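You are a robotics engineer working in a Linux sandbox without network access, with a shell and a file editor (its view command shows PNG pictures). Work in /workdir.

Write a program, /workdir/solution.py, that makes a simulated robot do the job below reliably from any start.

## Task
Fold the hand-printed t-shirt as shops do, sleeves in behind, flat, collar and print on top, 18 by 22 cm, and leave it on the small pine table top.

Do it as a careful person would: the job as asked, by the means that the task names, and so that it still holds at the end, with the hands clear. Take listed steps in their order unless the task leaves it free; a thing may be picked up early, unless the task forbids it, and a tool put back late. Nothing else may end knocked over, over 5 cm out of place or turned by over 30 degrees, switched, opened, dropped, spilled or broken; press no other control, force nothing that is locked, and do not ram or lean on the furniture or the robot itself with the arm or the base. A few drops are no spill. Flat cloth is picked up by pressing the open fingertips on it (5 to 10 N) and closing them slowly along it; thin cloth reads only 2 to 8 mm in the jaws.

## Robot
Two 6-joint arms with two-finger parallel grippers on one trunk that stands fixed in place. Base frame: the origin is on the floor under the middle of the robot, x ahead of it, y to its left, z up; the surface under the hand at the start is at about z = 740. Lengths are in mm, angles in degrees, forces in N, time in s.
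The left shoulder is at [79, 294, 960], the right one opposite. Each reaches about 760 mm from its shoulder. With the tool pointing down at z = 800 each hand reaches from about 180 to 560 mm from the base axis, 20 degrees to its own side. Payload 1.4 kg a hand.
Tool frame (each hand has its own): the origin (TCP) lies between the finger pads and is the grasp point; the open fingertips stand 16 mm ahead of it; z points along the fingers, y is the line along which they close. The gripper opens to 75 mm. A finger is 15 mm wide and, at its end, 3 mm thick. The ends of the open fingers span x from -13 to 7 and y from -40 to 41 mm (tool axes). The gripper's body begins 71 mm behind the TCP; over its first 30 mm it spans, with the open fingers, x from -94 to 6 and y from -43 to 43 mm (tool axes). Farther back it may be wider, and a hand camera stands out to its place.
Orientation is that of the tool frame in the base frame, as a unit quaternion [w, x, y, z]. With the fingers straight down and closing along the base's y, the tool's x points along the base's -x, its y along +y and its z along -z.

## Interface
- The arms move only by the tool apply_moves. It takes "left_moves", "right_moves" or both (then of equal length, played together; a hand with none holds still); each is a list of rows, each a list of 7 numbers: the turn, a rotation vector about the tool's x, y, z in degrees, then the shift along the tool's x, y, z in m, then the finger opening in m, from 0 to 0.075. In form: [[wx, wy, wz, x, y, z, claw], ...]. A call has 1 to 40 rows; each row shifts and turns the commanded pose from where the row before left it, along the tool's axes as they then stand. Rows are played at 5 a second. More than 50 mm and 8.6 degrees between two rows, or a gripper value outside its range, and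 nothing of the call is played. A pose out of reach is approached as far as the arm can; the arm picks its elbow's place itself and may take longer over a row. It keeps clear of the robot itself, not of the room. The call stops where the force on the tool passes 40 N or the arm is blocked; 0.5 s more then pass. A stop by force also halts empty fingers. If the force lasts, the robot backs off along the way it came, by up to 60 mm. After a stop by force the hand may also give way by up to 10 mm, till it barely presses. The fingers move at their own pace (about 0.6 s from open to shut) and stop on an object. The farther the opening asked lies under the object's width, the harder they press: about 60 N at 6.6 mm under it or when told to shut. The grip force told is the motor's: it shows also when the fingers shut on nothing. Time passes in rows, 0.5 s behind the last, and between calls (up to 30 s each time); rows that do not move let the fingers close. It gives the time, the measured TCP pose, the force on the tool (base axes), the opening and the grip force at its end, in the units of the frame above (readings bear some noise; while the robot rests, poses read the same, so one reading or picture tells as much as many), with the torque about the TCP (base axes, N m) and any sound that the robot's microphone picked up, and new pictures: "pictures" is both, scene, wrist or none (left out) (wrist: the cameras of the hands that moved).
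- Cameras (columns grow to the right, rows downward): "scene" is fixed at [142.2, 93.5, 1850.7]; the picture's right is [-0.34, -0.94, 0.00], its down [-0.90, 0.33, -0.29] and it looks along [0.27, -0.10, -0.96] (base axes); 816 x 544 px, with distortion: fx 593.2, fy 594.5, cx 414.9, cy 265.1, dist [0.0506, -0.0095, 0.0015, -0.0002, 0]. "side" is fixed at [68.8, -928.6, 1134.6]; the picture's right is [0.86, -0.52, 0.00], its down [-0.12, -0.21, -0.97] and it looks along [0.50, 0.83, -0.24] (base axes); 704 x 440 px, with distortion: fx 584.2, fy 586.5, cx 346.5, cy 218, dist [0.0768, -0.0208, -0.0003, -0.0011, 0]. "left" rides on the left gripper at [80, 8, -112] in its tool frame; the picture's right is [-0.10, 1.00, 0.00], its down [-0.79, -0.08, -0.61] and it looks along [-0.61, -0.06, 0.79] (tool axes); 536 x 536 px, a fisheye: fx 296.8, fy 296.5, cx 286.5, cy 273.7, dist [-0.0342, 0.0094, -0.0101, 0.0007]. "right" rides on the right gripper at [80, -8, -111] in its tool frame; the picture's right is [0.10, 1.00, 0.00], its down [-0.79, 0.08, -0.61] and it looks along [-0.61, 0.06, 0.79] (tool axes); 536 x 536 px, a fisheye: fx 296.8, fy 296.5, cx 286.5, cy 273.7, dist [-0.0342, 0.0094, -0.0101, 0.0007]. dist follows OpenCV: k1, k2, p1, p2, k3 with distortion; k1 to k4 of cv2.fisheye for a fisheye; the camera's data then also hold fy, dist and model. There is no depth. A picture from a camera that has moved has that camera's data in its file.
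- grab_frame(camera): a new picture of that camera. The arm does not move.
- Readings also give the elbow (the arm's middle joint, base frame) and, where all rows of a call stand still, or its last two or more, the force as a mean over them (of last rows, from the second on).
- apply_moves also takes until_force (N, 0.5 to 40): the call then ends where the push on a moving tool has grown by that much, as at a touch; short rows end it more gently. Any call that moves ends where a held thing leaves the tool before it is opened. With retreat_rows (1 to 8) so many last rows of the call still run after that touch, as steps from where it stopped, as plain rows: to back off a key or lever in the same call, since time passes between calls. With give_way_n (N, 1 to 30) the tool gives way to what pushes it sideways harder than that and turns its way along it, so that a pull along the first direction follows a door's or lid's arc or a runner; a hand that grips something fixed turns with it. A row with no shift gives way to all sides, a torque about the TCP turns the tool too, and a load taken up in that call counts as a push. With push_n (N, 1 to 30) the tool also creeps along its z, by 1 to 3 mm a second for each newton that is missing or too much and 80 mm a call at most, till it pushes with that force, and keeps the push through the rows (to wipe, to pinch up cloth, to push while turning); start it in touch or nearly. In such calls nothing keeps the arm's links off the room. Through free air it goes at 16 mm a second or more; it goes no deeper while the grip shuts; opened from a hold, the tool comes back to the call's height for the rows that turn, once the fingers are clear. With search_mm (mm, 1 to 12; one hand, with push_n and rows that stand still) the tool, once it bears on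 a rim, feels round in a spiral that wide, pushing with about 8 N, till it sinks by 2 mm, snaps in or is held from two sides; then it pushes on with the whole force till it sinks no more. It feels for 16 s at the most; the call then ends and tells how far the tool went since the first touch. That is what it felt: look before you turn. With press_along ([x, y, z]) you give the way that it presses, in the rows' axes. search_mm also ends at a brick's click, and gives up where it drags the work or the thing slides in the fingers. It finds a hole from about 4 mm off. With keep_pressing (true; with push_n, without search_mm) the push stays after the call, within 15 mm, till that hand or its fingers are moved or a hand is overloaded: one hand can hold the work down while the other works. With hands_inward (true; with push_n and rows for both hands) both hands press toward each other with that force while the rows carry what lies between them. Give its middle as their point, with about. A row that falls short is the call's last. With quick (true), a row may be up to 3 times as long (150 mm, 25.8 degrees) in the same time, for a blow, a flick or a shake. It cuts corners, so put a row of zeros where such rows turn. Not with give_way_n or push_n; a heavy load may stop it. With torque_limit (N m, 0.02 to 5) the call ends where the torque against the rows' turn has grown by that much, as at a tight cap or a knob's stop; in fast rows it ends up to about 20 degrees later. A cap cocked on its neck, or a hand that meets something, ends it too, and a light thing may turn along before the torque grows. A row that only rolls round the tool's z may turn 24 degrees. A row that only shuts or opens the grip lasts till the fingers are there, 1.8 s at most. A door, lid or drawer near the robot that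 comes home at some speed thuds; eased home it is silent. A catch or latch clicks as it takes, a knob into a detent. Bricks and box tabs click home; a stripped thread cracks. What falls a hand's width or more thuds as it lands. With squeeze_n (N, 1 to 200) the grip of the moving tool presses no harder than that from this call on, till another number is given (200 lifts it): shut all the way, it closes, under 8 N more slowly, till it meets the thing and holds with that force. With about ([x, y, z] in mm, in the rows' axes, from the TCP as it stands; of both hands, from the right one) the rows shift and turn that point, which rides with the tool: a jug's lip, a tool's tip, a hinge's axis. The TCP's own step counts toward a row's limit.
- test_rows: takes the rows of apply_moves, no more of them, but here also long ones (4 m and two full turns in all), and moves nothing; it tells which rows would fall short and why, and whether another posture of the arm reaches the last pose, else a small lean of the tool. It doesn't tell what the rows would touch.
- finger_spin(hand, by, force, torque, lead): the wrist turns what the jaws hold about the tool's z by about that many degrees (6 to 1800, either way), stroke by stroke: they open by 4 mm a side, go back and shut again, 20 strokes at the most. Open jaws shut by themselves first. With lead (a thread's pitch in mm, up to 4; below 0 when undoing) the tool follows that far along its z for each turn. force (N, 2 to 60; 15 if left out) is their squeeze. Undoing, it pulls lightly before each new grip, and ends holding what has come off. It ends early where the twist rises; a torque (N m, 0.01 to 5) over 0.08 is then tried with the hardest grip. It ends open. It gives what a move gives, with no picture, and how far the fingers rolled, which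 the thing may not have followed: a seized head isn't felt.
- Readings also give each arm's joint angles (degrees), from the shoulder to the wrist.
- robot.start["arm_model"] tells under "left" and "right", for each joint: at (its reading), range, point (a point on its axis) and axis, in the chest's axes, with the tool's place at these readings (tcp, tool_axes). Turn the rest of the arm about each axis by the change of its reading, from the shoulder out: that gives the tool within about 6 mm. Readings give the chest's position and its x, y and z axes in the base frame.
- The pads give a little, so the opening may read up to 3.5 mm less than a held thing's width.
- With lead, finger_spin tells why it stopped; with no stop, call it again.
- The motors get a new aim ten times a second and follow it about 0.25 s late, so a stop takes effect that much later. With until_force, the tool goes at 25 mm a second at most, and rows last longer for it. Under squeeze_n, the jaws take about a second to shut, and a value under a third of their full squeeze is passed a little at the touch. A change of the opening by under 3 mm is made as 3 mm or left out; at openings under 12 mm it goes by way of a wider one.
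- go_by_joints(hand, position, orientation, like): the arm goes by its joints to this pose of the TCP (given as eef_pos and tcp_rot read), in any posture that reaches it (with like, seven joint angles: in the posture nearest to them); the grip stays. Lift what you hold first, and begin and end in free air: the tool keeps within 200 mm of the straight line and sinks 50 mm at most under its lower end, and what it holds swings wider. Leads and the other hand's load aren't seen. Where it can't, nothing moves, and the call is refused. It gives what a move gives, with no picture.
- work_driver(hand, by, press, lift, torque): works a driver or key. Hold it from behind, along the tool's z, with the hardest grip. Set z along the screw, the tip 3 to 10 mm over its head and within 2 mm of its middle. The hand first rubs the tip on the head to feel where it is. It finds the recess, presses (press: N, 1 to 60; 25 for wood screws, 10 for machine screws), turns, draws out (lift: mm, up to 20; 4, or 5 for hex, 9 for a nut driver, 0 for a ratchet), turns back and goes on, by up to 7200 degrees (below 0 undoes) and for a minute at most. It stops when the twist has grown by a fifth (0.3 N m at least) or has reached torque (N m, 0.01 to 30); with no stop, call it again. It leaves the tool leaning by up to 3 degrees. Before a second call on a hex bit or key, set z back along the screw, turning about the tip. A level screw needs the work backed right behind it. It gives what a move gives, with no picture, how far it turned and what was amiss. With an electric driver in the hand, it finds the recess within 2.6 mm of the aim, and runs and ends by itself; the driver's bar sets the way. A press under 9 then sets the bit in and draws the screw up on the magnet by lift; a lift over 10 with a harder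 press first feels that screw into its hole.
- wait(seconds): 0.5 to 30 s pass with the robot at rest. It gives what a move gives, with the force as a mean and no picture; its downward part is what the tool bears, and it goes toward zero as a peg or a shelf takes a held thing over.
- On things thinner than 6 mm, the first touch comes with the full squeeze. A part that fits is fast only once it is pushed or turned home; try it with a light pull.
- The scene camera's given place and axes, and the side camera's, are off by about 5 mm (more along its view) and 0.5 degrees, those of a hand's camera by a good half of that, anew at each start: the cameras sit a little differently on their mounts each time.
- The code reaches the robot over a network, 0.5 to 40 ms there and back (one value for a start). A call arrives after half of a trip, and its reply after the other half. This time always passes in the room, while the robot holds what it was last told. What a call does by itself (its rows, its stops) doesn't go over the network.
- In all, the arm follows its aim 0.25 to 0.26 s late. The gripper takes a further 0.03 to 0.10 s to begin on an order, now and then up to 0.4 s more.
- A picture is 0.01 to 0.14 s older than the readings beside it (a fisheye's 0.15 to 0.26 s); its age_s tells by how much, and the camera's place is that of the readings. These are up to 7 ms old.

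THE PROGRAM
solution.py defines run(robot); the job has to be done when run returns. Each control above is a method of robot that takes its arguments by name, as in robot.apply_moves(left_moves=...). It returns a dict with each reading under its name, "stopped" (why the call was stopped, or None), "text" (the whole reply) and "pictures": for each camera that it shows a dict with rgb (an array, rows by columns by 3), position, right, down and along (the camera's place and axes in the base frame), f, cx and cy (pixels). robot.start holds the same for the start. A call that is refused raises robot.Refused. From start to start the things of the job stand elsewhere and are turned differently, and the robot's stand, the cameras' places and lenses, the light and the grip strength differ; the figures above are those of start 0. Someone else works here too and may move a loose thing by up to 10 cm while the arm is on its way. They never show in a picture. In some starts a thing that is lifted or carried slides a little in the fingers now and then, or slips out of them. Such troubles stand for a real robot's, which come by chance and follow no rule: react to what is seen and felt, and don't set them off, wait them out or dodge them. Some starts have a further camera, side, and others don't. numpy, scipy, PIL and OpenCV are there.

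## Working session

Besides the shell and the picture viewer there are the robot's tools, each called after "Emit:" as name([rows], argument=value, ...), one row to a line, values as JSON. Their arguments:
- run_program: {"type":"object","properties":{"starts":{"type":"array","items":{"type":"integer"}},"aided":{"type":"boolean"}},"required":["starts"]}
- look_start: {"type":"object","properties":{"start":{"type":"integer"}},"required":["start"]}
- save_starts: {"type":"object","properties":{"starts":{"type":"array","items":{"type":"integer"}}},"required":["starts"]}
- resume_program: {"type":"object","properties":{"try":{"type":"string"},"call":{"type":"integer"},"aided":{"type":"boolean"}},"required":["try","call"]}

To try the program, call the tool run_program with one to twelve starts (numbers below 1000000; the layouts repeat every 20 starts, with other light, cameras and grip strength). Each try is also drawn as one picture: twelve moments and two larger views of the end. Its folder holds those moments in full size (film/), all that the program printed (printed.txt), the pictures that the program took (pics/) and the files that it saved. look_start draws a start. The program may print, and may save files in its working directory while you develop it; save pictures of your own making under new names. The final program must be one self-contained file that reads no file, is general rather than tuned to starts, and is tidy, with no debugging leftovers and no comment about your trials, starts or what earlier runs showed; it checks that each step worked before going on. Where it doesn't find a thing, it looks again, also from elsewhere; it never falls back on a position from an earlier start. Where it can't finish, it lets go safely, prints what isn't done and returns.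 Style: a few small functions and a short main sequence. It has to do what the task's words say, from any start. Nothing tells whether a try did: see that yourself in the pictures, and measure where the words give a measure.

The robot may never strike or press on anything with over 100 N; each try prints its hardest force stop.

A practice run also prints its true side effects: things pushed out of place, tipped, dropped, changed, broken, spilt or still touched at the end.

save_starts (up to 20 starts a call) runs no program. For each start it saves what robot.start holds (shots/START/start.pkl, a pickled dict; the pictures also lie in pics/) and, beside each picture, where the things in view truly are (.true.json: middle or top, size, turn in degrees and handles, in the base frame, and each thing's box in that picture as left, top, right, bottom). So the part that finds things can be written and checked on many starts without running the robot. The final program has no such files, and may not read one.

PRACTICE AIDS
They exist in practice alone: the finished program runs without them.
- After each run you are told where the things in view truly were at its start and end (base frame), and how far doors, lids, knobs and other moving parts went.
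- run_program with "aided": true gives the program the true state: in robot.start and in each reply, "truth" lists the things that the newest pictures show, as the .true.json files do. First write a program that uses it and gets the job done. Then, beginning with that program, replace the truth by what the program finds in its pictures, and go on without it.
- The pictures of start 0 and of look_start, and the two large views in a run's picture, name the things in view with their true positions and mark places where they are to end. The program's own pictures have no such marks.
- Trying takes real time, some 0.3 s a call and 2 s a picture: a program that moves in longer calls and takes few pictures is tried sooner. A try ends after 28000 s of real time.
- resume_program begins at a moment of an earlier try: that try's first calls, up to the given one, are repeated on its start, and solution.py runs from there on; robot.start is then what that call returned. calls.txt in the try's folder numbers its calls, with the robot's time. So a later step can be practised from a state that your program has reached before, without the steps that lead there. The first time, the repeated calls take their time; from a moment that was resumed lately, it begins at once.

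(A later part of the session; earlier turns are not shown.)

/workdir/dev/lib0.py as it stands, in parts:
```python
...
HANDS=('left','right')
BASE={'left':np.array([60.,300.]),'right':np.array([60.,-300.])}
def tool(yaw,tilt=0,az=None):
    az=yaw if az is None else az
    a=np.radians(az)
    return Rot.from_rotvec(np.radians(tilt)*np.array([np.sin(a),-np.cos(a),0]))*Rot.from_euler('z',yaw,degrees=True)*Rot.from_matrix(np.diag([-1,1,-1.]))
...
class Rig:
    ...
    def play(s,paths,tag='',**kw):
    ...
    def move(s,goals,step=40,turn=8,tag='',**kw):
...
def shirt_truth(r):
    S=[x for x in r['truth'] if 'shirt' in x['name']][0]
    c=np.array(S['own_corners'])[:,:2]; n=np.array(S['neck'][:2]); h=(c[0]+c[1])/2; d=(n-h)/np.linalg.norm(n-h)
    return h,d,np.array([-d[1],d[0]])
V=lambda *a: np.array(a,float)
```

```bash
cd /workdir; cat runs/002_start0/printed.txt | grep -v -E "^(chest|left_)" | cut -c1-260 | head -120; cat runs/002_start0/calls.txt | cut -c1-200; ls runs/002_start0 runs/002_start0/*/
```

```text
[{'name': 'small pine table top', 'top': [520.0, -39.0, 740.0], 'size': [768.0, 610.0], 'yaw': -90.0}, {'name': 'hand-printed t-shirt', 'centre': [479.0, -14.0, 742.0], 'corners': [[226.0, -145.0, 742.0], [556.0, -280.0, 743.0], [629.0, 219.0, 743.0], [274.0, 
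[1 park] t=2.8 real=3 stop=None
    left pos [201.4 520.2 999.1] err [ 1.4  0.2 -0.9] rerr [0.2 0.1 0.2] F [0.3, -1.4, -1.0] M [0.02, -0.01, 0.02] gap 75.0 grip 0.1 q [-56.1, 7.2, 0.0, 92.6, 80.1, 90.2, -5.9]
    right pos [ 197.7 -517.6 1001.6] err [-2.3  2.4  1.6] rerr [-0.1 -0.2 -0.3] F [-0.6, 2.1, -1.4] M [-0.04, -0.02, 0.01] gap 75.0 grip 0.0 q [-56.7, 6.3, 0.0, 93.0, 80.6, 89.9, -6.3]
time: 2.8
right_eef_pos: [197.7, -517.6, 1001.6]
right_tcp_rot: [0.002, 0.425, 0.905, 0.0]
right_wrist_force: [-0.6, 2.1, -1.4]
right_moment: [-0.04, -0.02, 0.01]
right_finger_gap: 75.0
right_grip_force: 0.0
right_joint angles: [-56.7, 6.3, 0.0, 93.0, 80.6, 89.9, -6.3]
right_elbow: [87.1, -340.9, 1222.1]
left joints allow a turn about the tool's z of: [110.0, -130.0]
right joints allow a turn about the tool's z of: [130.0, -110.0]
[2 still] t=3.6 real=4 stop=None
    left pos [201.6 520.2 999.1] err [ 1.6  0.2 -0.9] rerr [0.3 0.1 0.2] F [-0.3, -1.3, -1.7] M [0.0, 0.0, 0.03] gap 75.0 grip 0.0 q [-56.1, 7.2, 0.0, 92.6, 80.0, 90.2, -5.9]
    right pos [ 197.6 -518.  1001.6] err [-2.4  2.   1.6] rerr [-0.2 -0.3 -0.3] F [-0.3, 0.9, 0.0] M [-0.03, 0.01, -0.01] gap 75.0 grip 0.1 q [-56.7, 6.3, 0.0, 93.0, 80.5, 89.9, -6.4]
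[3 still] t=4.3 real=4 stop=None
    left pos [201.6 520.3 999.1] err [ 1.6  0.3 -0.9] rerr [0.3 0.1 0.2] F [-0.8, -1.2, -0.6] M [-0.03, -0.01, 0.0] gap 75.0 grip 0.1 q [-56.1, 7.2, 0.0, 92.6, 80.0, 90.2, -5.9]
    right pos [ 197.6 -518.  1001.6] err [-2.4  2.   1.6] rerr [-0.2 -0.3 -0.3] F [-0.8, 1.5, -0.1] M [0.01, 0.01, -0.04] gap 75.0 grip 0.0 q [-56.7, 6.3, 0.0, 93.0, 80.5, 89.9, -6.4]
[4 over] t=7.0 real=6 stop=None
    right pos [ 250.8 -119.8  902.2] err [-4.5 -2.1  2.2] rerr [ 0.2 -0.1 -0.2] F [-1.0, -1.2, -0.1] M [0.01, 0.0, 0.04] gap 50.0 grip 0.1 q [36.4, 6.8, 0.0, 115.4, 57.5, 89.8, 44.9]
[5 over] t=8.2 real=9 stop=None
    right pos [ 256.9 -115.2  796.6] err [1.6 2.5 6.6] rerr [ 0.8 -0.7 -0.3] F [0.9, 0.0, 1.3] M [0.0, 0.06, 0.01] gap 50.0 grip 0.1 q [36.4, 19.8, 0.0, 126.6, 32.5, 89.8, 45.0]
[6 touch] t=10.6 real=15 stop=stopped in row 9 (right hand): the force on the tool changed by as much as was asked; the commanded pose now lies on the row's line, as far along as the tool got
    right pos [ 257.8 -114.1  759.9] err [ 2.5  3.6 24.9] rerr [ 0.8 -0.5 -0.2] F [-0.3, -0.5, 0.9] M [-0.01, 0.03, 0.0] gap 50.0 grip 0.0 q [36.5, 26.5, 0.0, 128.2, 24.4, 89.7, 45.0]
time: 10.6
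right_eef_pos: [257.8, -114.1, 759.9]
right_tcp_rot: [0.004, 0.074, 0.997, 0.007]
right_wrist_force: [-0.3, -0.5, 0.9]
right_moment: [-0.01, 0.03, 0.0]
right_finger_gap: 50.0
right_grip_force: 0.0
right_joint angles: [36.5, 26.5, 0.0, 128.2, 24.4, 89.7, 45.0]
right_elbow: [171.2, -218.0, 1196.0]
right joints allow a turn about the tool's z of: [70.0, -130.0]
stopped in row 9 (right hand): the force on the tool changed by as much as was asked; the commanded pose now lies on the row's line, as far along as the tool got
[7 press] t=12.2 real=25 stop=None
    right pos [ 258.3 -113.9  758.2] err [ 0.5  0.2 -1.7] rerr [ 0.1 -0.   0. ] F [-1.0, -1.1, 8.3] M [0.1, -0.09, -0.04] gap 49.9 grip 0.1 q [36.4, 26.8, 0.0, 128.2, 23.9, 89.6, 44.8]
time: 12.2
right_eef_pos: [258.3, -113.9, 758.2]
right_tcp_rot: [0.004, 0.074, 0.997, 0.008]
right_wrist_force: [-1.0, -1.1, 8.3]
right_mean force: [-0.42, -1.31, 5.96]
right_moment: [0.1, -0.09, -0.04]
right_finger_gap: 49.9
right_grip_force: 0.1
right_joint angles: [36.4, 26.8, 0.0, 128.2, 23.9, 89.6, 44.8]
right_elbow: [172.2, -217.8, 1195.9]
right joints allow a turn about the tool's z of: [70.0, -130.0]
[8 close] t=16.2 real=52 stop=stopped in row 9 (right hand): the held thing left the tool; the commanded pose is now the measured one
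    right pos [ 259.7 -104.8  759.6] err [ 1.9  9.3 -0.3] rerr [2.7 0.3 0.1] F [-0.1, 0.0, 1.0] M [-0.04, 0.04, -0.01] gap 5.9 grip 0.9 q [36.4, 26.9, 0.0, 127.8, 23.0, 87.4, 44.9]
time: 16.2
right_eef_pos: [259.7, -104.8, 759.6]
right_tcp_rot: [0.0, 0.073, 0.997, 0.03]
right_wrist_force: [-0.1, 0.0, 1.0]
right_mean force: [-0.58, -0.29, 8.21]
right_moment: [-0.04, 0.04, -0.01]
right_finger_gap: 5.9
right_grip_force: 0.9
right_joint angles: [36.4, 26.9, 0.0, 127.8, 23.0, 87.4, 44.9]
right_elbow: [172.0, -217.0, 1194.9]
right joints allow a turn about the tool's z of: [70.0, -150.0]
stopped in row 9 (right hand): the held thing left the tool; the commanded pose is now the measured one
[9 lift] t=18.4 real=67 stop=None
    right pos [258.9 -85.8 823.7] err [-1.5 -2.7 -6.3] rerr [-0.7  0.3  0.1] F [1.3, 0.0, -0.7] M [0.09, 0.01, 0.02] gap 3.1 grip 43.9 q [39.5, 19.1, 0.0, 120.1, 39.1, 87.9, 47.9]
time: 18.4
right_eef_pos: [258.9, -85.8, 823.7]
right_tcp_rot: [-0.002, 0.072, 0.997, 0.024]
right_wrist_force: [1.3, 0.0, -0.7]
right_moment: [0.09, 0.01, 0.02]
right_finger_gap: 3.1
right_grip_force: 43.9
right_joint angles: [39.5, 19.1, 0.0, 120.1, 39.1, 87.9, 47.9]
right_elbow: [141.9, -232.0, 1209.1]
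right joints allow a turn about the tool's z of: [70.0, -180.0]
[10 down] t=20.8 real=84 stop=None
    right pos [268.4 -21.8 775.6] err [-1.3 -3.1  0.6] rerr [-0.5 -0.1 -0. ] F [-0.6, -0.7, 0.6] M [0.0, 0.04, 0.07] gap 3.1 grip 43.7 q [46.4, 34.2, 0.0, 109.8, 33.6, 88.2, 54.8]
[11 open] t=21.8 real=92 stop=None
    right pos [268.4 -21.8 774.8] err [-1.3 -3.1 -0.2] rerr [-0.6  0.   0.1] F [-2.1, -1.1, -0.5] M [-0.04, -0.01, 0.0] gap 40.1 grip 0.0 q [46.3, 34.3, 0.0, 109.9, 33.6, 88.1, 54.7]
[12 up] t=23.8 real=99 stop=None
    right pos [269.  -21.2 891.9] err [-0.7 -2.5 -8.1] rerr [-1.   0.4  0. ] F [0.4, 0.6, -1.0] M [0.04, -0.01, 0.0] gap 40.1 grip 0.0 q [46.4, 22.8, 0.0, 97.4, 58.1, 88.2, 54.8]
[{'name': 'small pine table top', 'top': [520.0, -39.0, 740.0], 'size': [768.0, 610.0], 'yaw': -90.0}, {'name': 'hand-printed t-shirt', 'centre': [469.0, -12.0, 744.0], 'corners': [[263.0, 169.0, 742.0], [507.0, -273.0, 742.0], [672.0, -105.0, 742.0], [610.0, 
1 2.8 s apply_moves
2 3.6 s apply_moves
3 4.3 s apply_moves
4 7.0 s apply_moves
5 8.2 s apply_moves
6 10.6 s apply_moves
7 12.2 s apply_moves
8 16.2 s apply_moves
9 16.2 s grab_frame
10 18.4 s apply_moves
11 18.4 s grab_frame
12 20.8 s apply_moves
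13 20.9 s grab_frame
14 21.8 s apply_moves
15 23.8 s apply_moves
16 23.8 s grab_frame
runs/002_start0:
calls.txt
film
film.png
pics
printed.txt
solution.py

runs/002_start0/film/:
00_0s.png
01_3s.png
02_3s.png
03_8s.png
04_16s.png
05_16s.png
06_18s.png
07_18s.png
08_21s.png
09_24s.png
10_24s.png
11_24s.png

runs/002_start0/pics/:
000_left.json
000_left.png
000_right.json
000_right.png
000_scene.json
000_scene.png
000_side.json
000_side.png
001_scene.json
001_scene.png
005_right.json
005_right.png
005_scene.json
005_scene.png
007_right.json
007_right.png
008_right.json
008_right.png
008_scene.json
008_scene.png
009_side.json
009_side.png
010_right.json
010_right.png
010_scene.json
010_scene.png
011_side.json
011_side.png
012_right.json
012_right.png
012_scene.json
012_scene.png
013_side.json
013_side.png
015_right.json
015_right.png
015_scene.json
015_scene.png
016_side.json
016_side.png
```

View /workdir/runs/002_start0/film.png

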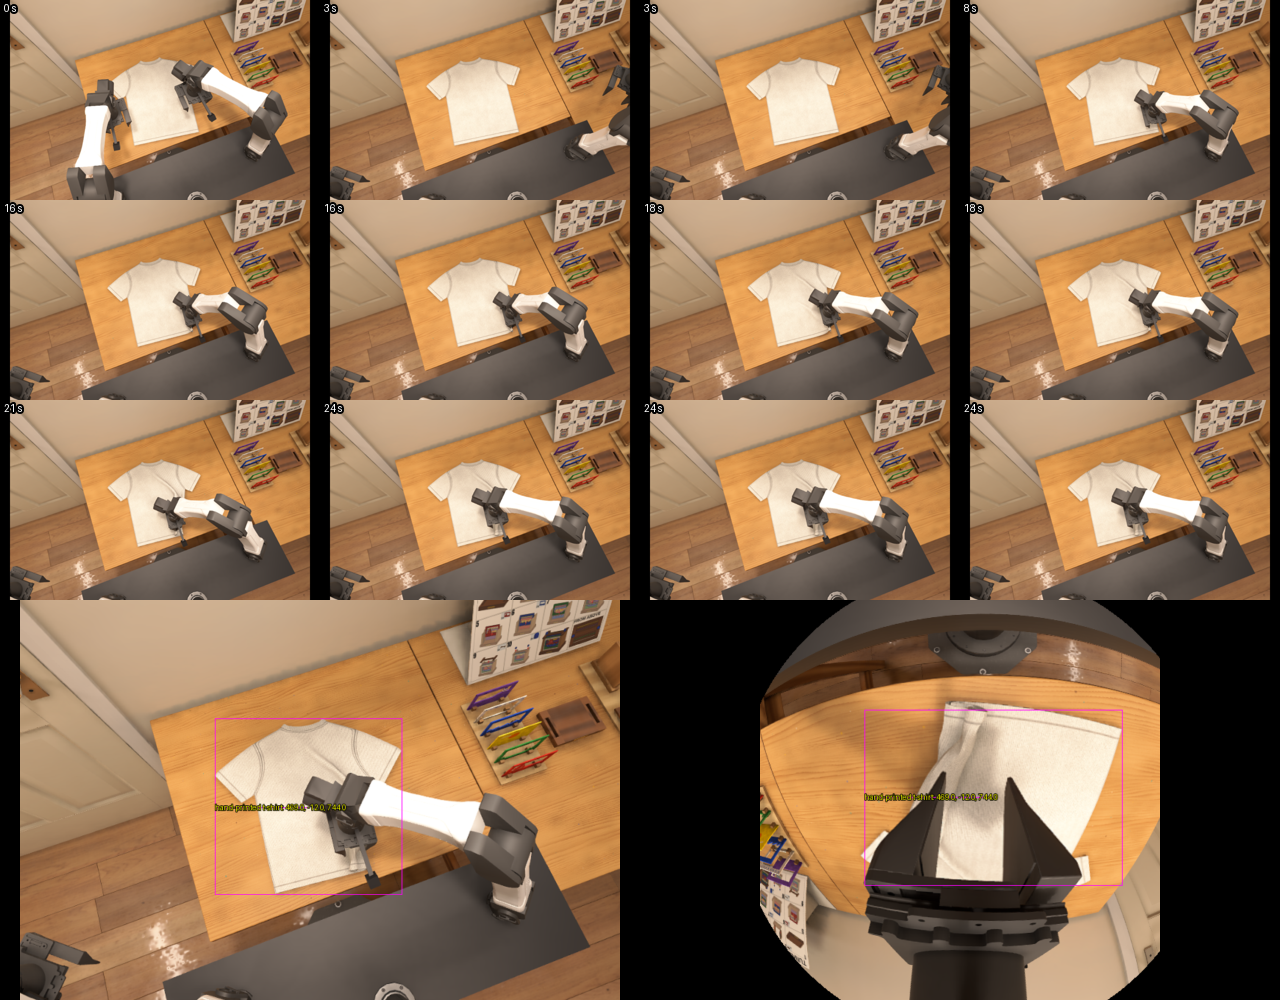

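```bash
cd /workdir; cat > dev/mont.py <<'EOF'
import sys,cv2,numpy as np,glob
def mont(files,out,cols=3,w=600,crop=None):
    ims=[]
    for f in files:
        im=cv2.imread(f) if isinstance(f,str) else f
        if crop: im=im[crop[1]:crop[3],crop[0]:crop[2]]
        im=cv2.resize(im,(w,int(im.shape[0]*w/im.shape[1])),interpolation=cv2.INTER_CUBIC if w>im.shape[1] else cv2.INTER_AREA)
        if isinstance(f,str): cv2.putText(im,f.split('/')[-1][:-4],(5,20),0,0.6,(255,0,0),2)
        ims.append(im)
    rows=[]
    for i in range(0,len(ims),cols):
        r=ims[i:i+cols]; H=max(x.shape[0] for x in r)
        r=[np.pad(x,((0,H-x.shape[0]),(0,0),(0,0))) for x in r]+[np.zeros((H,w,3),np.uint8)]*(cols-len(r))
        rows.append(np.hstack(r))
    cv2.imwrite(out,np.vstack(rows))
if __name__=='__main__':
    run=glob.glob('/workdir/runs/'+sys.argv[1]+'*')[0]; cols=int(sys.argv[2]); w=int(sys.argv[3]); fs=[]; crop=None
    for p in sys.argv[4:]:
        if p.startswith('crop='): crop=[int(x) for x in p[5:].split(',')]
        else: fs+=sorted(glob.glob(run+'/pics/'+p+'.png'))
    mont(fs,'/workdir/dev/a.png',cols,w,crop)
EOF
python3 dev/mont.py 002 3 536 007_right 008_right 010_right 011_side 013_side 016_side
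```

```text
(no output)
```

View /workdir/dev/a.png

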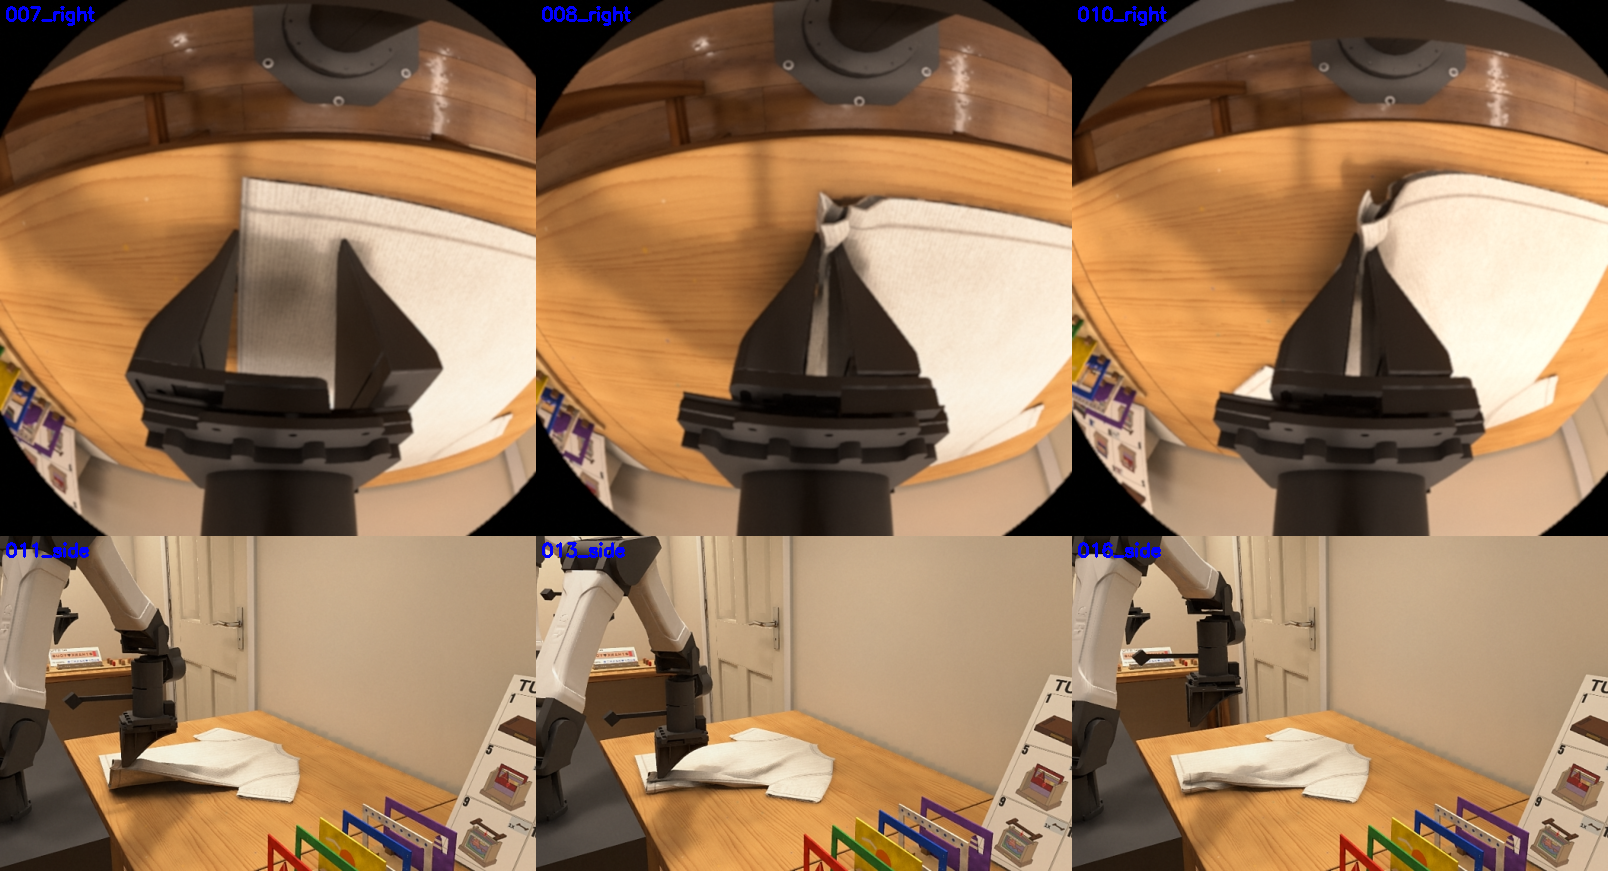

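```bash
cd /workdir; python3 dev/mont.py 002 2 900 009_side 011_side 013_side 016_side crop=90,200,430,400
```

```text
(no output)
```

View /workdir/dev/a.png

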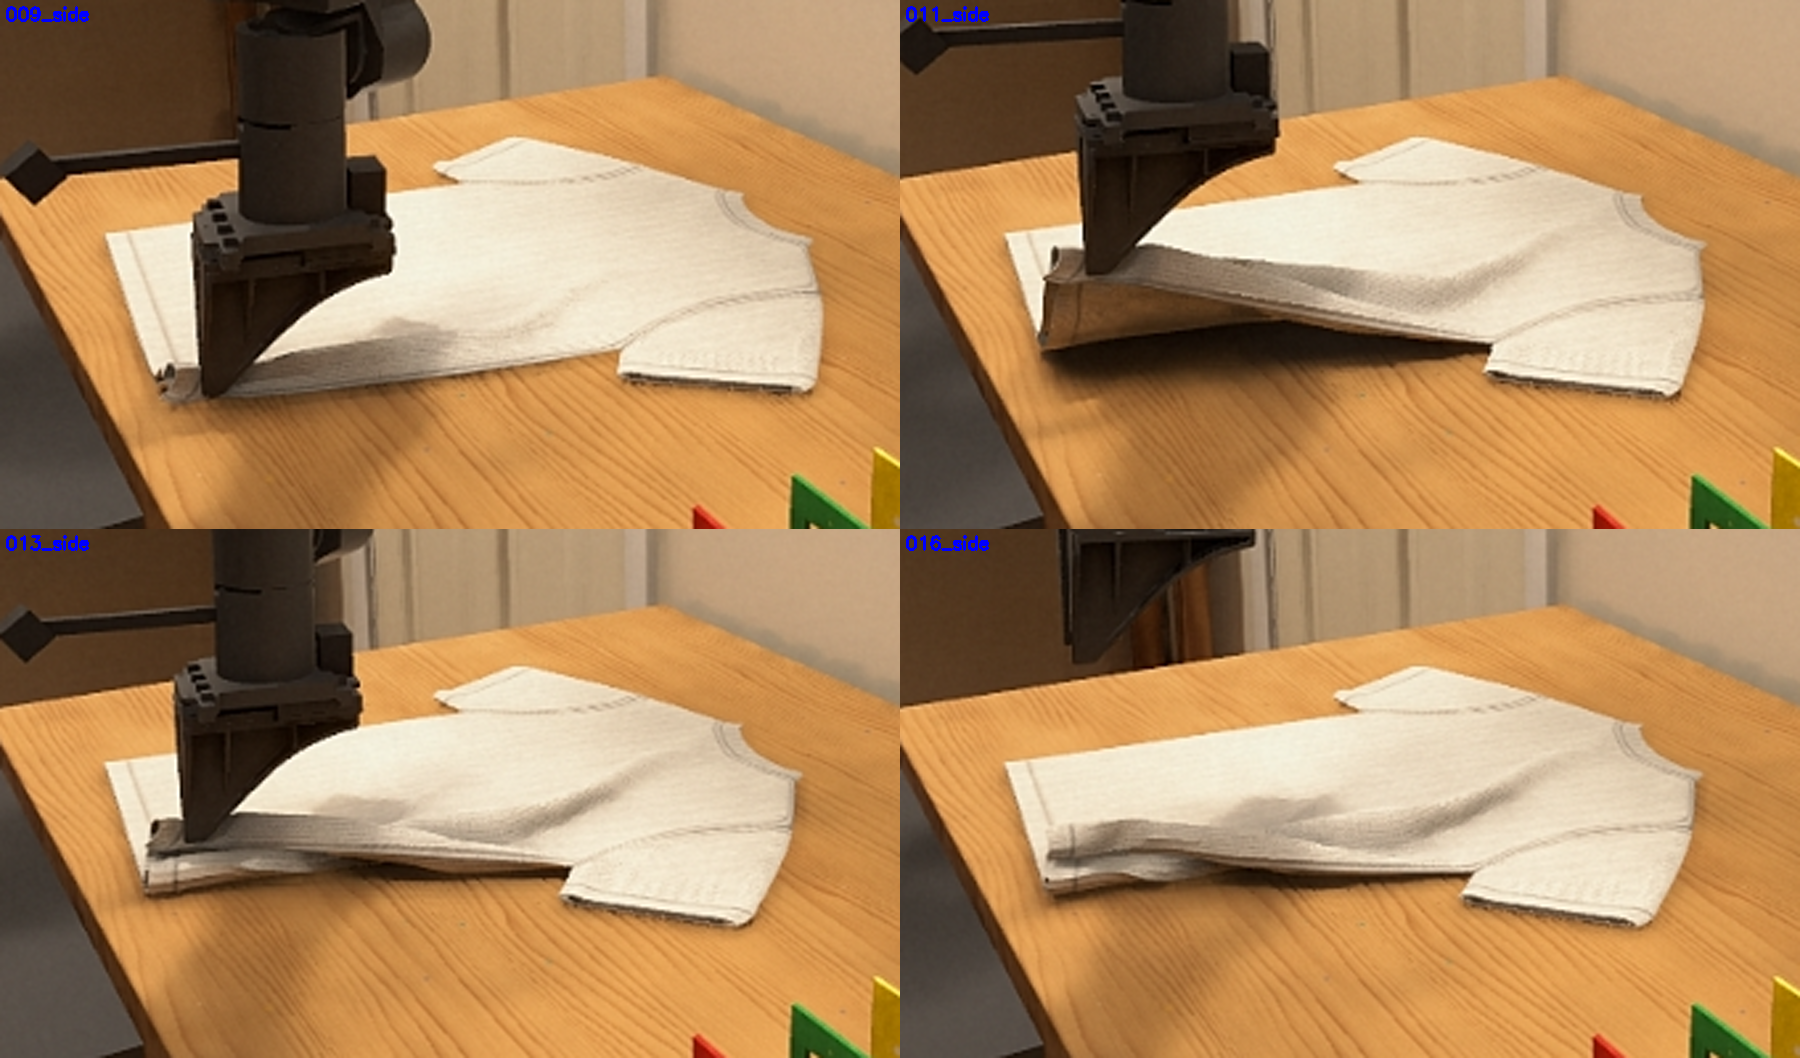

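```bash
cd /workdir; cat >> dev/lib0.py <<'EOF'
def stretch(h,p,R):
    W=p-R.apply([44,0,166.4]); rad=W[:2]-BASE[h]; r=np.linalg.norm(rad); z=R.apply([0,0,1])
    d=np.array([z[:2]@rad/r,z[2]]); d/=np.linalg.norm(d)
    return np.linalg.norm(np.array([r-20,W[2]-960])-74*d)
def lean(h,p,yaw,radial=True,lim=485):
    rad=p[:2]-BASE[h]; az=np.degrees(np.arctan2(rad[1],rad[0])) if radial else yaw
    for t in np.arange(0,36,1.):
        R=tool(yaw,t,az)
        if stretch(h,p,R)<lim: break
    return R
def resync(g,hands):
    for h in hands: g.cmd[h]=g.pose(h)
def down(g,hands): return g.cmd[hands[0]][1].inv().apply([0,0,-1]).tolist()
def park(g,**kw):
    g.move({h:(np.r_[g.cmd[h][0][:2],max(900,g.cmd[h][0][2])],None,None) for h in HANDS},tag='up')
    g.move({'left':(V(200,520,1000),tool(50),None),'right':(V(200,-520,1000),tool(-50),None)},tag='park',**kw)
EOF
cat > dev/e2.py <<'EOF'
def rot2(a): a=np.radians(a); return np.array([[np.cos(a),-np.sin(a)],[np.sin(a),np.cos(a)]])
def exp_turn(robot,g):
    h,d,e=shirt_truth(robot.start); yaw=np.degrees(np.arctan2(d[1],d[0])); c0=h+230*d
    pts={'left':V(80-230,130),'right':V(330-230,-140)}; y0={'left':20,'right':50}
    def pose(k,s,z):
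        c=c0+(V(480,-30)-c0)*s; a=yaw+(-90-yaw)*s
        p=np.r_[c+rot2(a)@pts[k],z]; return p,lean(k,p,y0[k]+a-yaw),0
    g.move({k:pose(k,0,850) for k in HANDS},tag='over')
    g.move({k:pose(k,0,768) for k in HANDS},tag='low',step=20)
    g.play({k:[pose(k,0,768)]*8 for k in HANDS},tag='press',push_n=4,pictures='scene')
    print(g.r['text'])
    for a in (0,.5):
        g.play({k:[pose(k,s,768) for s in np.linspace(a,a+.5,13)[1:]] for k in HANDS},tag='turn',push_n=4,pictures='scene')
        print(g.r['text'])
        robot.grab_frame(camera='side')
    resync(g,HANDS)
    park(g,pictures='scene'); robot.grab_frame(camera='side')
def pinch(g,k,p,R,op,F=6):
    g.move({k:(np.r_[p[:2],850],R,op)},tag='over')
    g.move({k:(np.r_[p[:2],770],R,op)},tag='low',step=20)
    g.play({k:[(*g.cmd[k],op)]*6},tag='press',push_n=F,pictures='wrist')
    g.play({k:[(*g.cmd[k],x) for x in np.linspace(op,0,6)[1:]]},tag='close',push_n=F)
    print(g.r['text'].split('\n')[-1])
    resync(g,[k])
    g.play({k:[(*g.cmd[k],0)]},tag='shut',pictures='wrist')
def exp_pinch(robot,g):
    h,d,e=shirt_truth(robot.start); yaw=np.degrees(np.arctan2(d[1],d[0]))
    at=lambda u,v,z: np.r_[h+u*d+v*e,z]
    for k,sg,yw,v0,op in (('right',-1,yaw,160,30),('left',1,yaw-90,158,30)):
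        pinch(g,k,at(25,sg*v0,0),tool(yw),op)
        arc=lambda a:(at(25,sg*(70+90*np.cos(a)),762+80*np.sin(a)+8*a/3),g.cmd[k][1],0)
        g.play({k:[arc(a) for a in np.linspace(0,np.pi/2,6)[1:]]},tag='lift',pictures='wrist'); robot.grab_frame(camera='side')
        g.play({k:[arc(a) for a in np.linspace(np.pi/2,np.pi,6)[1:]]},tag='lay',pictures='wrist'); robot.grab_frame(camera='side')
        g.move({k:(at(25,-sg*25,772),None,25)},tag='open')
        g.move({k:(at(25,-sg*40,860),None,25)},tag='away',pictures='wrist'); robot.grab_frame(camera='side')
        park(g,pictures='scene')
def run(robot):
    g=Rig(robot)
    h,d,e=shirt_truth(robot.start)
    park(g)
    if h[1]>0: exp_turn(robot,g)
    else: exp_pinch(robot,g)
EOF
cat dev/lib0.py dev/e2.py > solution.py
```

```text
(no output)
```

Emit:
run_program(starts=[0,6], aided=true)

```text
start 0: the program ran to its end; ended at 22 s after 12 calls; force stops 0; side effects: none; picture: runs/003_start0/film.png
truly, at the start (base frame, mm): small pine table top top [520.0, -39.0, 740.0], turned -90.0 degrees; hand-printed t-shirt middle [479.0, -14.0, 742.0], its own corners (two of the hem, then the upper outer ends) [[226.0, -145.0, 742.0], [274.0, 184.0, 742.0], [629.0, 219.0, 743.0], [556.0, -280.0, 743.0]], the middle of its top edge [680.0, -43.0, 742.0], 100% lying open; red boat layer middle [345.0, -549.0, 791.0], turned -90.0 degrees
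truly, at the end (base frame, mm): small pine table top top [520.0, -39.0, 740.0], turned -90.0 degrees; hand-printed t-shirt middle [500.0, -22.0, 742.0], its own corners (two of the hem, then the upper outer ends) [[318.0, 195.0, 742.0], [650.0, 212.0, 742.0], [759.0, -105.0, 742.0], [259.0, -160.0, 743.0]], the middle of its top edge [519.0, -219.0, 742.0], 100% lying open; red boat layer middle [345.0, -549.0, 791.0], turned -90.0 degrees; green dune layer middle [389.0, -549.0, 791.0], turned -90.0 degrees; yellow sky layer middle [429.0, -549.0, 791.0], turned -90.0 degrees; blue wave layer middle [471.0, -549.0, 791.0], turned -90.0 degrees; layer stand middle [450.0, -549.0, 751.0], turned -90.0 degrees; white window layer middle [511.0, -549.0, 791.0], turned -90.0 degrees; tunnel card plinth middle [425.0, -739.0, 750.0], turned -90.0 degrees; purple cliff layer middle [555.0, -549.0, 791.0], turned -90.0 degrees
83, 0.996, 0.002]
right_wrist_force: [4.7, 1.7, 6.3]
right_moment: [-0.07, 0.05, 0.04]
right_finger_gap: 0.0
right_grip_force: 44.9
right_joint angles: [15.6, 51.6, 0.0, 81.6, 43.0, 90.5, 6.1]
right_elbow: [279.1, -238.8, 1123.9]
left joints allow a turn about the tool's z of: [110.0, -120.0]
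right joints allow a turn about the tool's z of: [110.0, -130.0]
chest position: [-0.1, -0.0, 959.9]
chest axes: [[1.0, 0.0, 0.0001], [0.0, 1.0, 0.0], [-0.0001, 0.0, 1.0]]
[7 turn] t=16.9 real=79 stop=None
    left pos [616.3 123.1 762.3] err [ 6.3  3.1 -5.7] rerr [-0.2 -1.3  0.7] F [-3.2, 1.2, 2.7] M [-0.03, -0.01, 0.01] gap 0.0 grip 41.3 q [20.9, 66.5, 0.0, 54.6, 31.6, 91.7, -40.6]
    right pos [ 361.2 -127.7  757.9] err [ 21.2   2.3 -10.1] rerr [ 0.7 -2.9 -0.4] F [3.2, -0.5, 6.4] M [-0.05, -0.01, 0.02] gap 0.0 grip 45.1 q [24.0, 36.0, 0.0, 111.4, 29.7, 90.6, 56.1]
time: 16.9
left_eef_pos: [616.3, 123.1, 762.3]
left_tcp_rot: [0.23, 0.494, 0.837, 0.055]
left_wrist_force: [-3.2, 1.2, 2.7]
left_moment: [-0.03, -0.01, 0.01]
left_finger_gap: 0.0
left_grip_force: 41.3
left_joint angles: [20.9, 66.5, 0.0, 54.6, 31.6, 91.7, -40.6]
left_elbow: [305.0, 206.0, 1064.9]
right_eef_pos: [361.2, -127.7, 757.9]
right_tcp_rot: [0.023, 0.277, 0.961, 0.013]
right_wrist_force: [3.2, -0.5, 6.4]
right_moment: [-0.05, -0.01, 0.02]
right_finger_gap: 0.0
right_grip_force: 45.1
right_joint angles: [24.0, 36.0, 0.0, 111.4, 29.7, 90.6, 56.1]
right_elbow: [220.0, -229.1, 1174.1]
left joints allow a turn about the tool's z of: [70.0, -160.0]
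right joints allow a turn about the tool's z of: [60.0, -180.0]
chest position: [-0.1, -0.0, 959.9]
chest axes: [[1.0, 0.0, 0.0001], [0.0, 1.0, 0.0], [-0.0001, 0.0, 1.0]]
[8 up] t=18.4 real=91 stop=None
    left pos [616.2 123.1 894.7] err [-0.1  0.  -5.3] rerr [-0.1  0.5 -0.2] F [-5.3, 2.0, -0.9] M [0.03, -0.05, 0.0] gap 0.0 grip 41.0 q [20.9, 63.4, 0.0, 30.1, 59.6, 91.5, -40.7]
    right pos [ 350.1 -132.6  884. ] err [-11.1  -4.9 -16. ] rerr [-1.3  3.2  0.2] F [0.5, -0.2, -0.6] M [-0.05, -0.03, 0.02] gap 0.0 grip 44.9 q [24.0, 22.4, 0.0, 99.9, 58.2, 90.5, 55.9]
[9 park] t=22.0 real=98 stop=None
    left pos [206.3 519.6 996.9] err [ 6.3 -0.4 -3.1] rerr [ 0.4  1.1 -0.5] F [0.3, -1.1, -1.1] M [-0.01, -0.02, 0.03] gap 0.0 grip 41.4 q [-54.7, 8.0, 0.0, 92.2, 80.1, 91.1, -5.2]
    right pos [ 197.3 -515.1 1001.5] err [-2.7  4.9  1.5] rerr [-0.5  2.4  0. ] F [-1.2, 1.9, -1.3] M [-0.01, -0.04, -0.01] gap 0.0 grip 44.5 q [-55.1, 6.7, 0.0, 92.8, 81.3, 92.3, -5.1]

start 6: the program ran to its end; ended at 51 s after 30 calls; force stops 0; side effects: none; picture: runs/003_start6/film.png
truly, at the start (base frame, mm): small pine table top top [520.0, -39.0, 740.0], turned -90.0 degrees; hand-printed t-shirt middle [518.0, -67.0, 742.0], its own corners (two of the hem, then the upper outer ends) [[262.0, -192.0, 742.0], [318.0, 136.0, 742.0], [674.0, 162.0, 743.0], [588.0, -335.0, 743.0]], the middle of its top edge [718.0, -102.0, 742.0], 100% lying open
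truly, at the end (base frame, mm): small pine table top top [520.0, -39.0, 740.0], turned -90.0 degrees; hand-printed t-shirt middle [516.0, -70.0, 742.0], its own corners (two of the hem, then the upper outer ends) [[265.0, -197.0, 742.0], [311.0, 126.0, 742.0], [667.0, 161.0, 742.0], [588.0, -336.0, 741.0]], the middle of its top edge [715.0, -102.0, 742.0], 100% lying open; red boat layer middle [345.0, -550.0, 791.0], turned -90.0 degrees; green dune layer middle [388.0, -549.0, 791.0], turned -90.0 degrees; yellow sky layer middle [429.0, -550.0, 791.0], turned -90.0 degrees; blue wave layer middle [471.0, -550.0, 791.0], turned -90.0 degrees; layer stand middle [450.0, -550.0, 751.0], turned -90.0 degrees; white window layer middle [511.0, -549.0, 791.0], turned -90.0 degrees; tunnel card plinth middle [425.0, -739.0, 750.0], turned -90.0 degrees; purple cliff layer middle [555.0, -549.0, 791.0], turned -90.0 degrees
.6  0.5] F [-0.2, -0.5, 0.7] M [0.01, 0.02, 0.04] gap 30.4 grip 0.0 q [38.6, 32.8, 0.0, 112.3, 34.1, 90.0, -60.8]
[16 press] t=38.6 real=181 stop=None
    left pos [344.6 121.7 757.7] err [  3.   -1.7 -12.3] rerr [-0.5 -0.5  0.3] F [-0.7, 1.3, 4.1] M [-0.05, -0.07, 0.0] gap 30.4 grip 0.0 q [38.6, 35.3, 0.0, 113.1, 30.9, 90.0, -60.8]
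[17 close] t=40.6 real=190 stop=None
    left pos [351.5 119.4 756.9] err [  9.9  -4.  -13.1] rerr [-1.  -2.   0.2] F [-0.5, 0.5, 6.5] M [-0.06, 0.02, 0.02] gap 0.0 grip 41.3 q [38.5, 35.4, 0.0, 113.1, 29.2, 90.5, -61.1]
chest axes: [[1.0, 0.0, 0.0001], [0.0, 1.0, 0.0], [-0.0001, 0.0, 1.0]]
[18 shut] t=41.3 real=195 stop=None
    left pos [351.5 119.4 756.9] err [0. 0. 0.] rerr [0. 0. 0.] F [-1.4, 0.4, 7.0] M [-0.06, -0.01, -0.01] gap 0.0 grip 40.9 q [38.5, 35.4, 0.0, 113.1, 29.2, 90.5, -61.1]
[19 lift] t=42.9 real=202 stop=None
    left pos [321.5  41.4 835.7] err [ -5.1   4.7 -10.5] rerr [0.9 1.5 0. ] F [-1.9, 2.0, 0.1] M [0.03, -0.04, -0.03] gap 0.0 grip 41.2 q [50.1, 33.0, 0.0, 95.5, 51.0, 90.4, -49.6]
[20 lay] t=44.4 real=208 stop=None
    left pos [305.6 -46.1 762.9] err [-5.6  5.9 -7.5] rerr [0.8 1.6 0. ] F [-1.4, 2.1, 0.5] M [0.02, -0.01, 0.0] gap 0.0 grip 41.1 q [58.7, 53.0, 0.0, 78.1, 48.5, 90.4, -41.0]
[21 open] t=45.2 real=215 stop=None
    left pos [303.9 -48.9 763.5] err [-6.5  8.  -8.5] rerr [1.5 1.8 0.2] F [-1.4, 3.0, 1.9] M [-0.02, 0.0, -0.01] gap 25.0 grip 0.1 q [59.1, 54.0, 0.0, 76.1, 50.2, 90.4, -40.5]
[22 away] t=46.3 real=221 stop=None
    left pos [303.3 -64.4 837.9] err [ -4.5   7.3 -22.1] rerr [ 2.2  2.3 -0.1] F [-0.5, 0.9, -0.4] M [-0.02, -0.02, -0.01] gap 25.0 grip 0.0 q [60.1, 52.1, 0.0, 62.0, 67.2, 90.4, -39.7]
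[23 up] t=47.1 real=223 stop=None
    left pos [305.4 -66.7 876.1] err [ -2.4   5.  -23.9] rerr [2.2 2.3 0. ] F [0.4, 0.6, -0.9] M [-0.02, -0.03, -0.02] gap 25.0 grip 0.1 q [60.0, 51.8, 0.0, 53.8, 75.7, 90.4, -39.7]
    right pos [ 197.3 -518.7 1003. ] err [-2.7  1.3  3. ] rerr [-2.1  0.5 -0.1] F [-1.0, 0.6, -1.2] M [-0.04, -0.01, 0.0] gap 25.0 grip 0.1 q [-56.0, 5.3, 0.0, 93.6, 79.6, 91.5, -5.8]
[24 park] t=51.5 real=228 stop=None
    left pos [198.3 520.  998.5] err [-1.7  0.  -1.5] rerr [ 1.5  2.  -0.3] F [-0.8, -1.0, -1.0] M [-0.01, -0.01, -0.03] gap 25.0 grip 0.0 q [-55.4, 6.8, 0.0, 93.2, 79.9, 92.4, -5.7]
    right pos [ 197.3 -518.8 1003.1] err [-2.7  1.2  3.1] rerr [-2.1  0.5 -0.1] F [-0.9, 1.0, -0.5] M [-0.04, 0.0, -0.03] gap 25.0 grip 0.1 q [-56.0, 5.3, 0.0, 93.6, 79.6, 91.4, -5.8]
```

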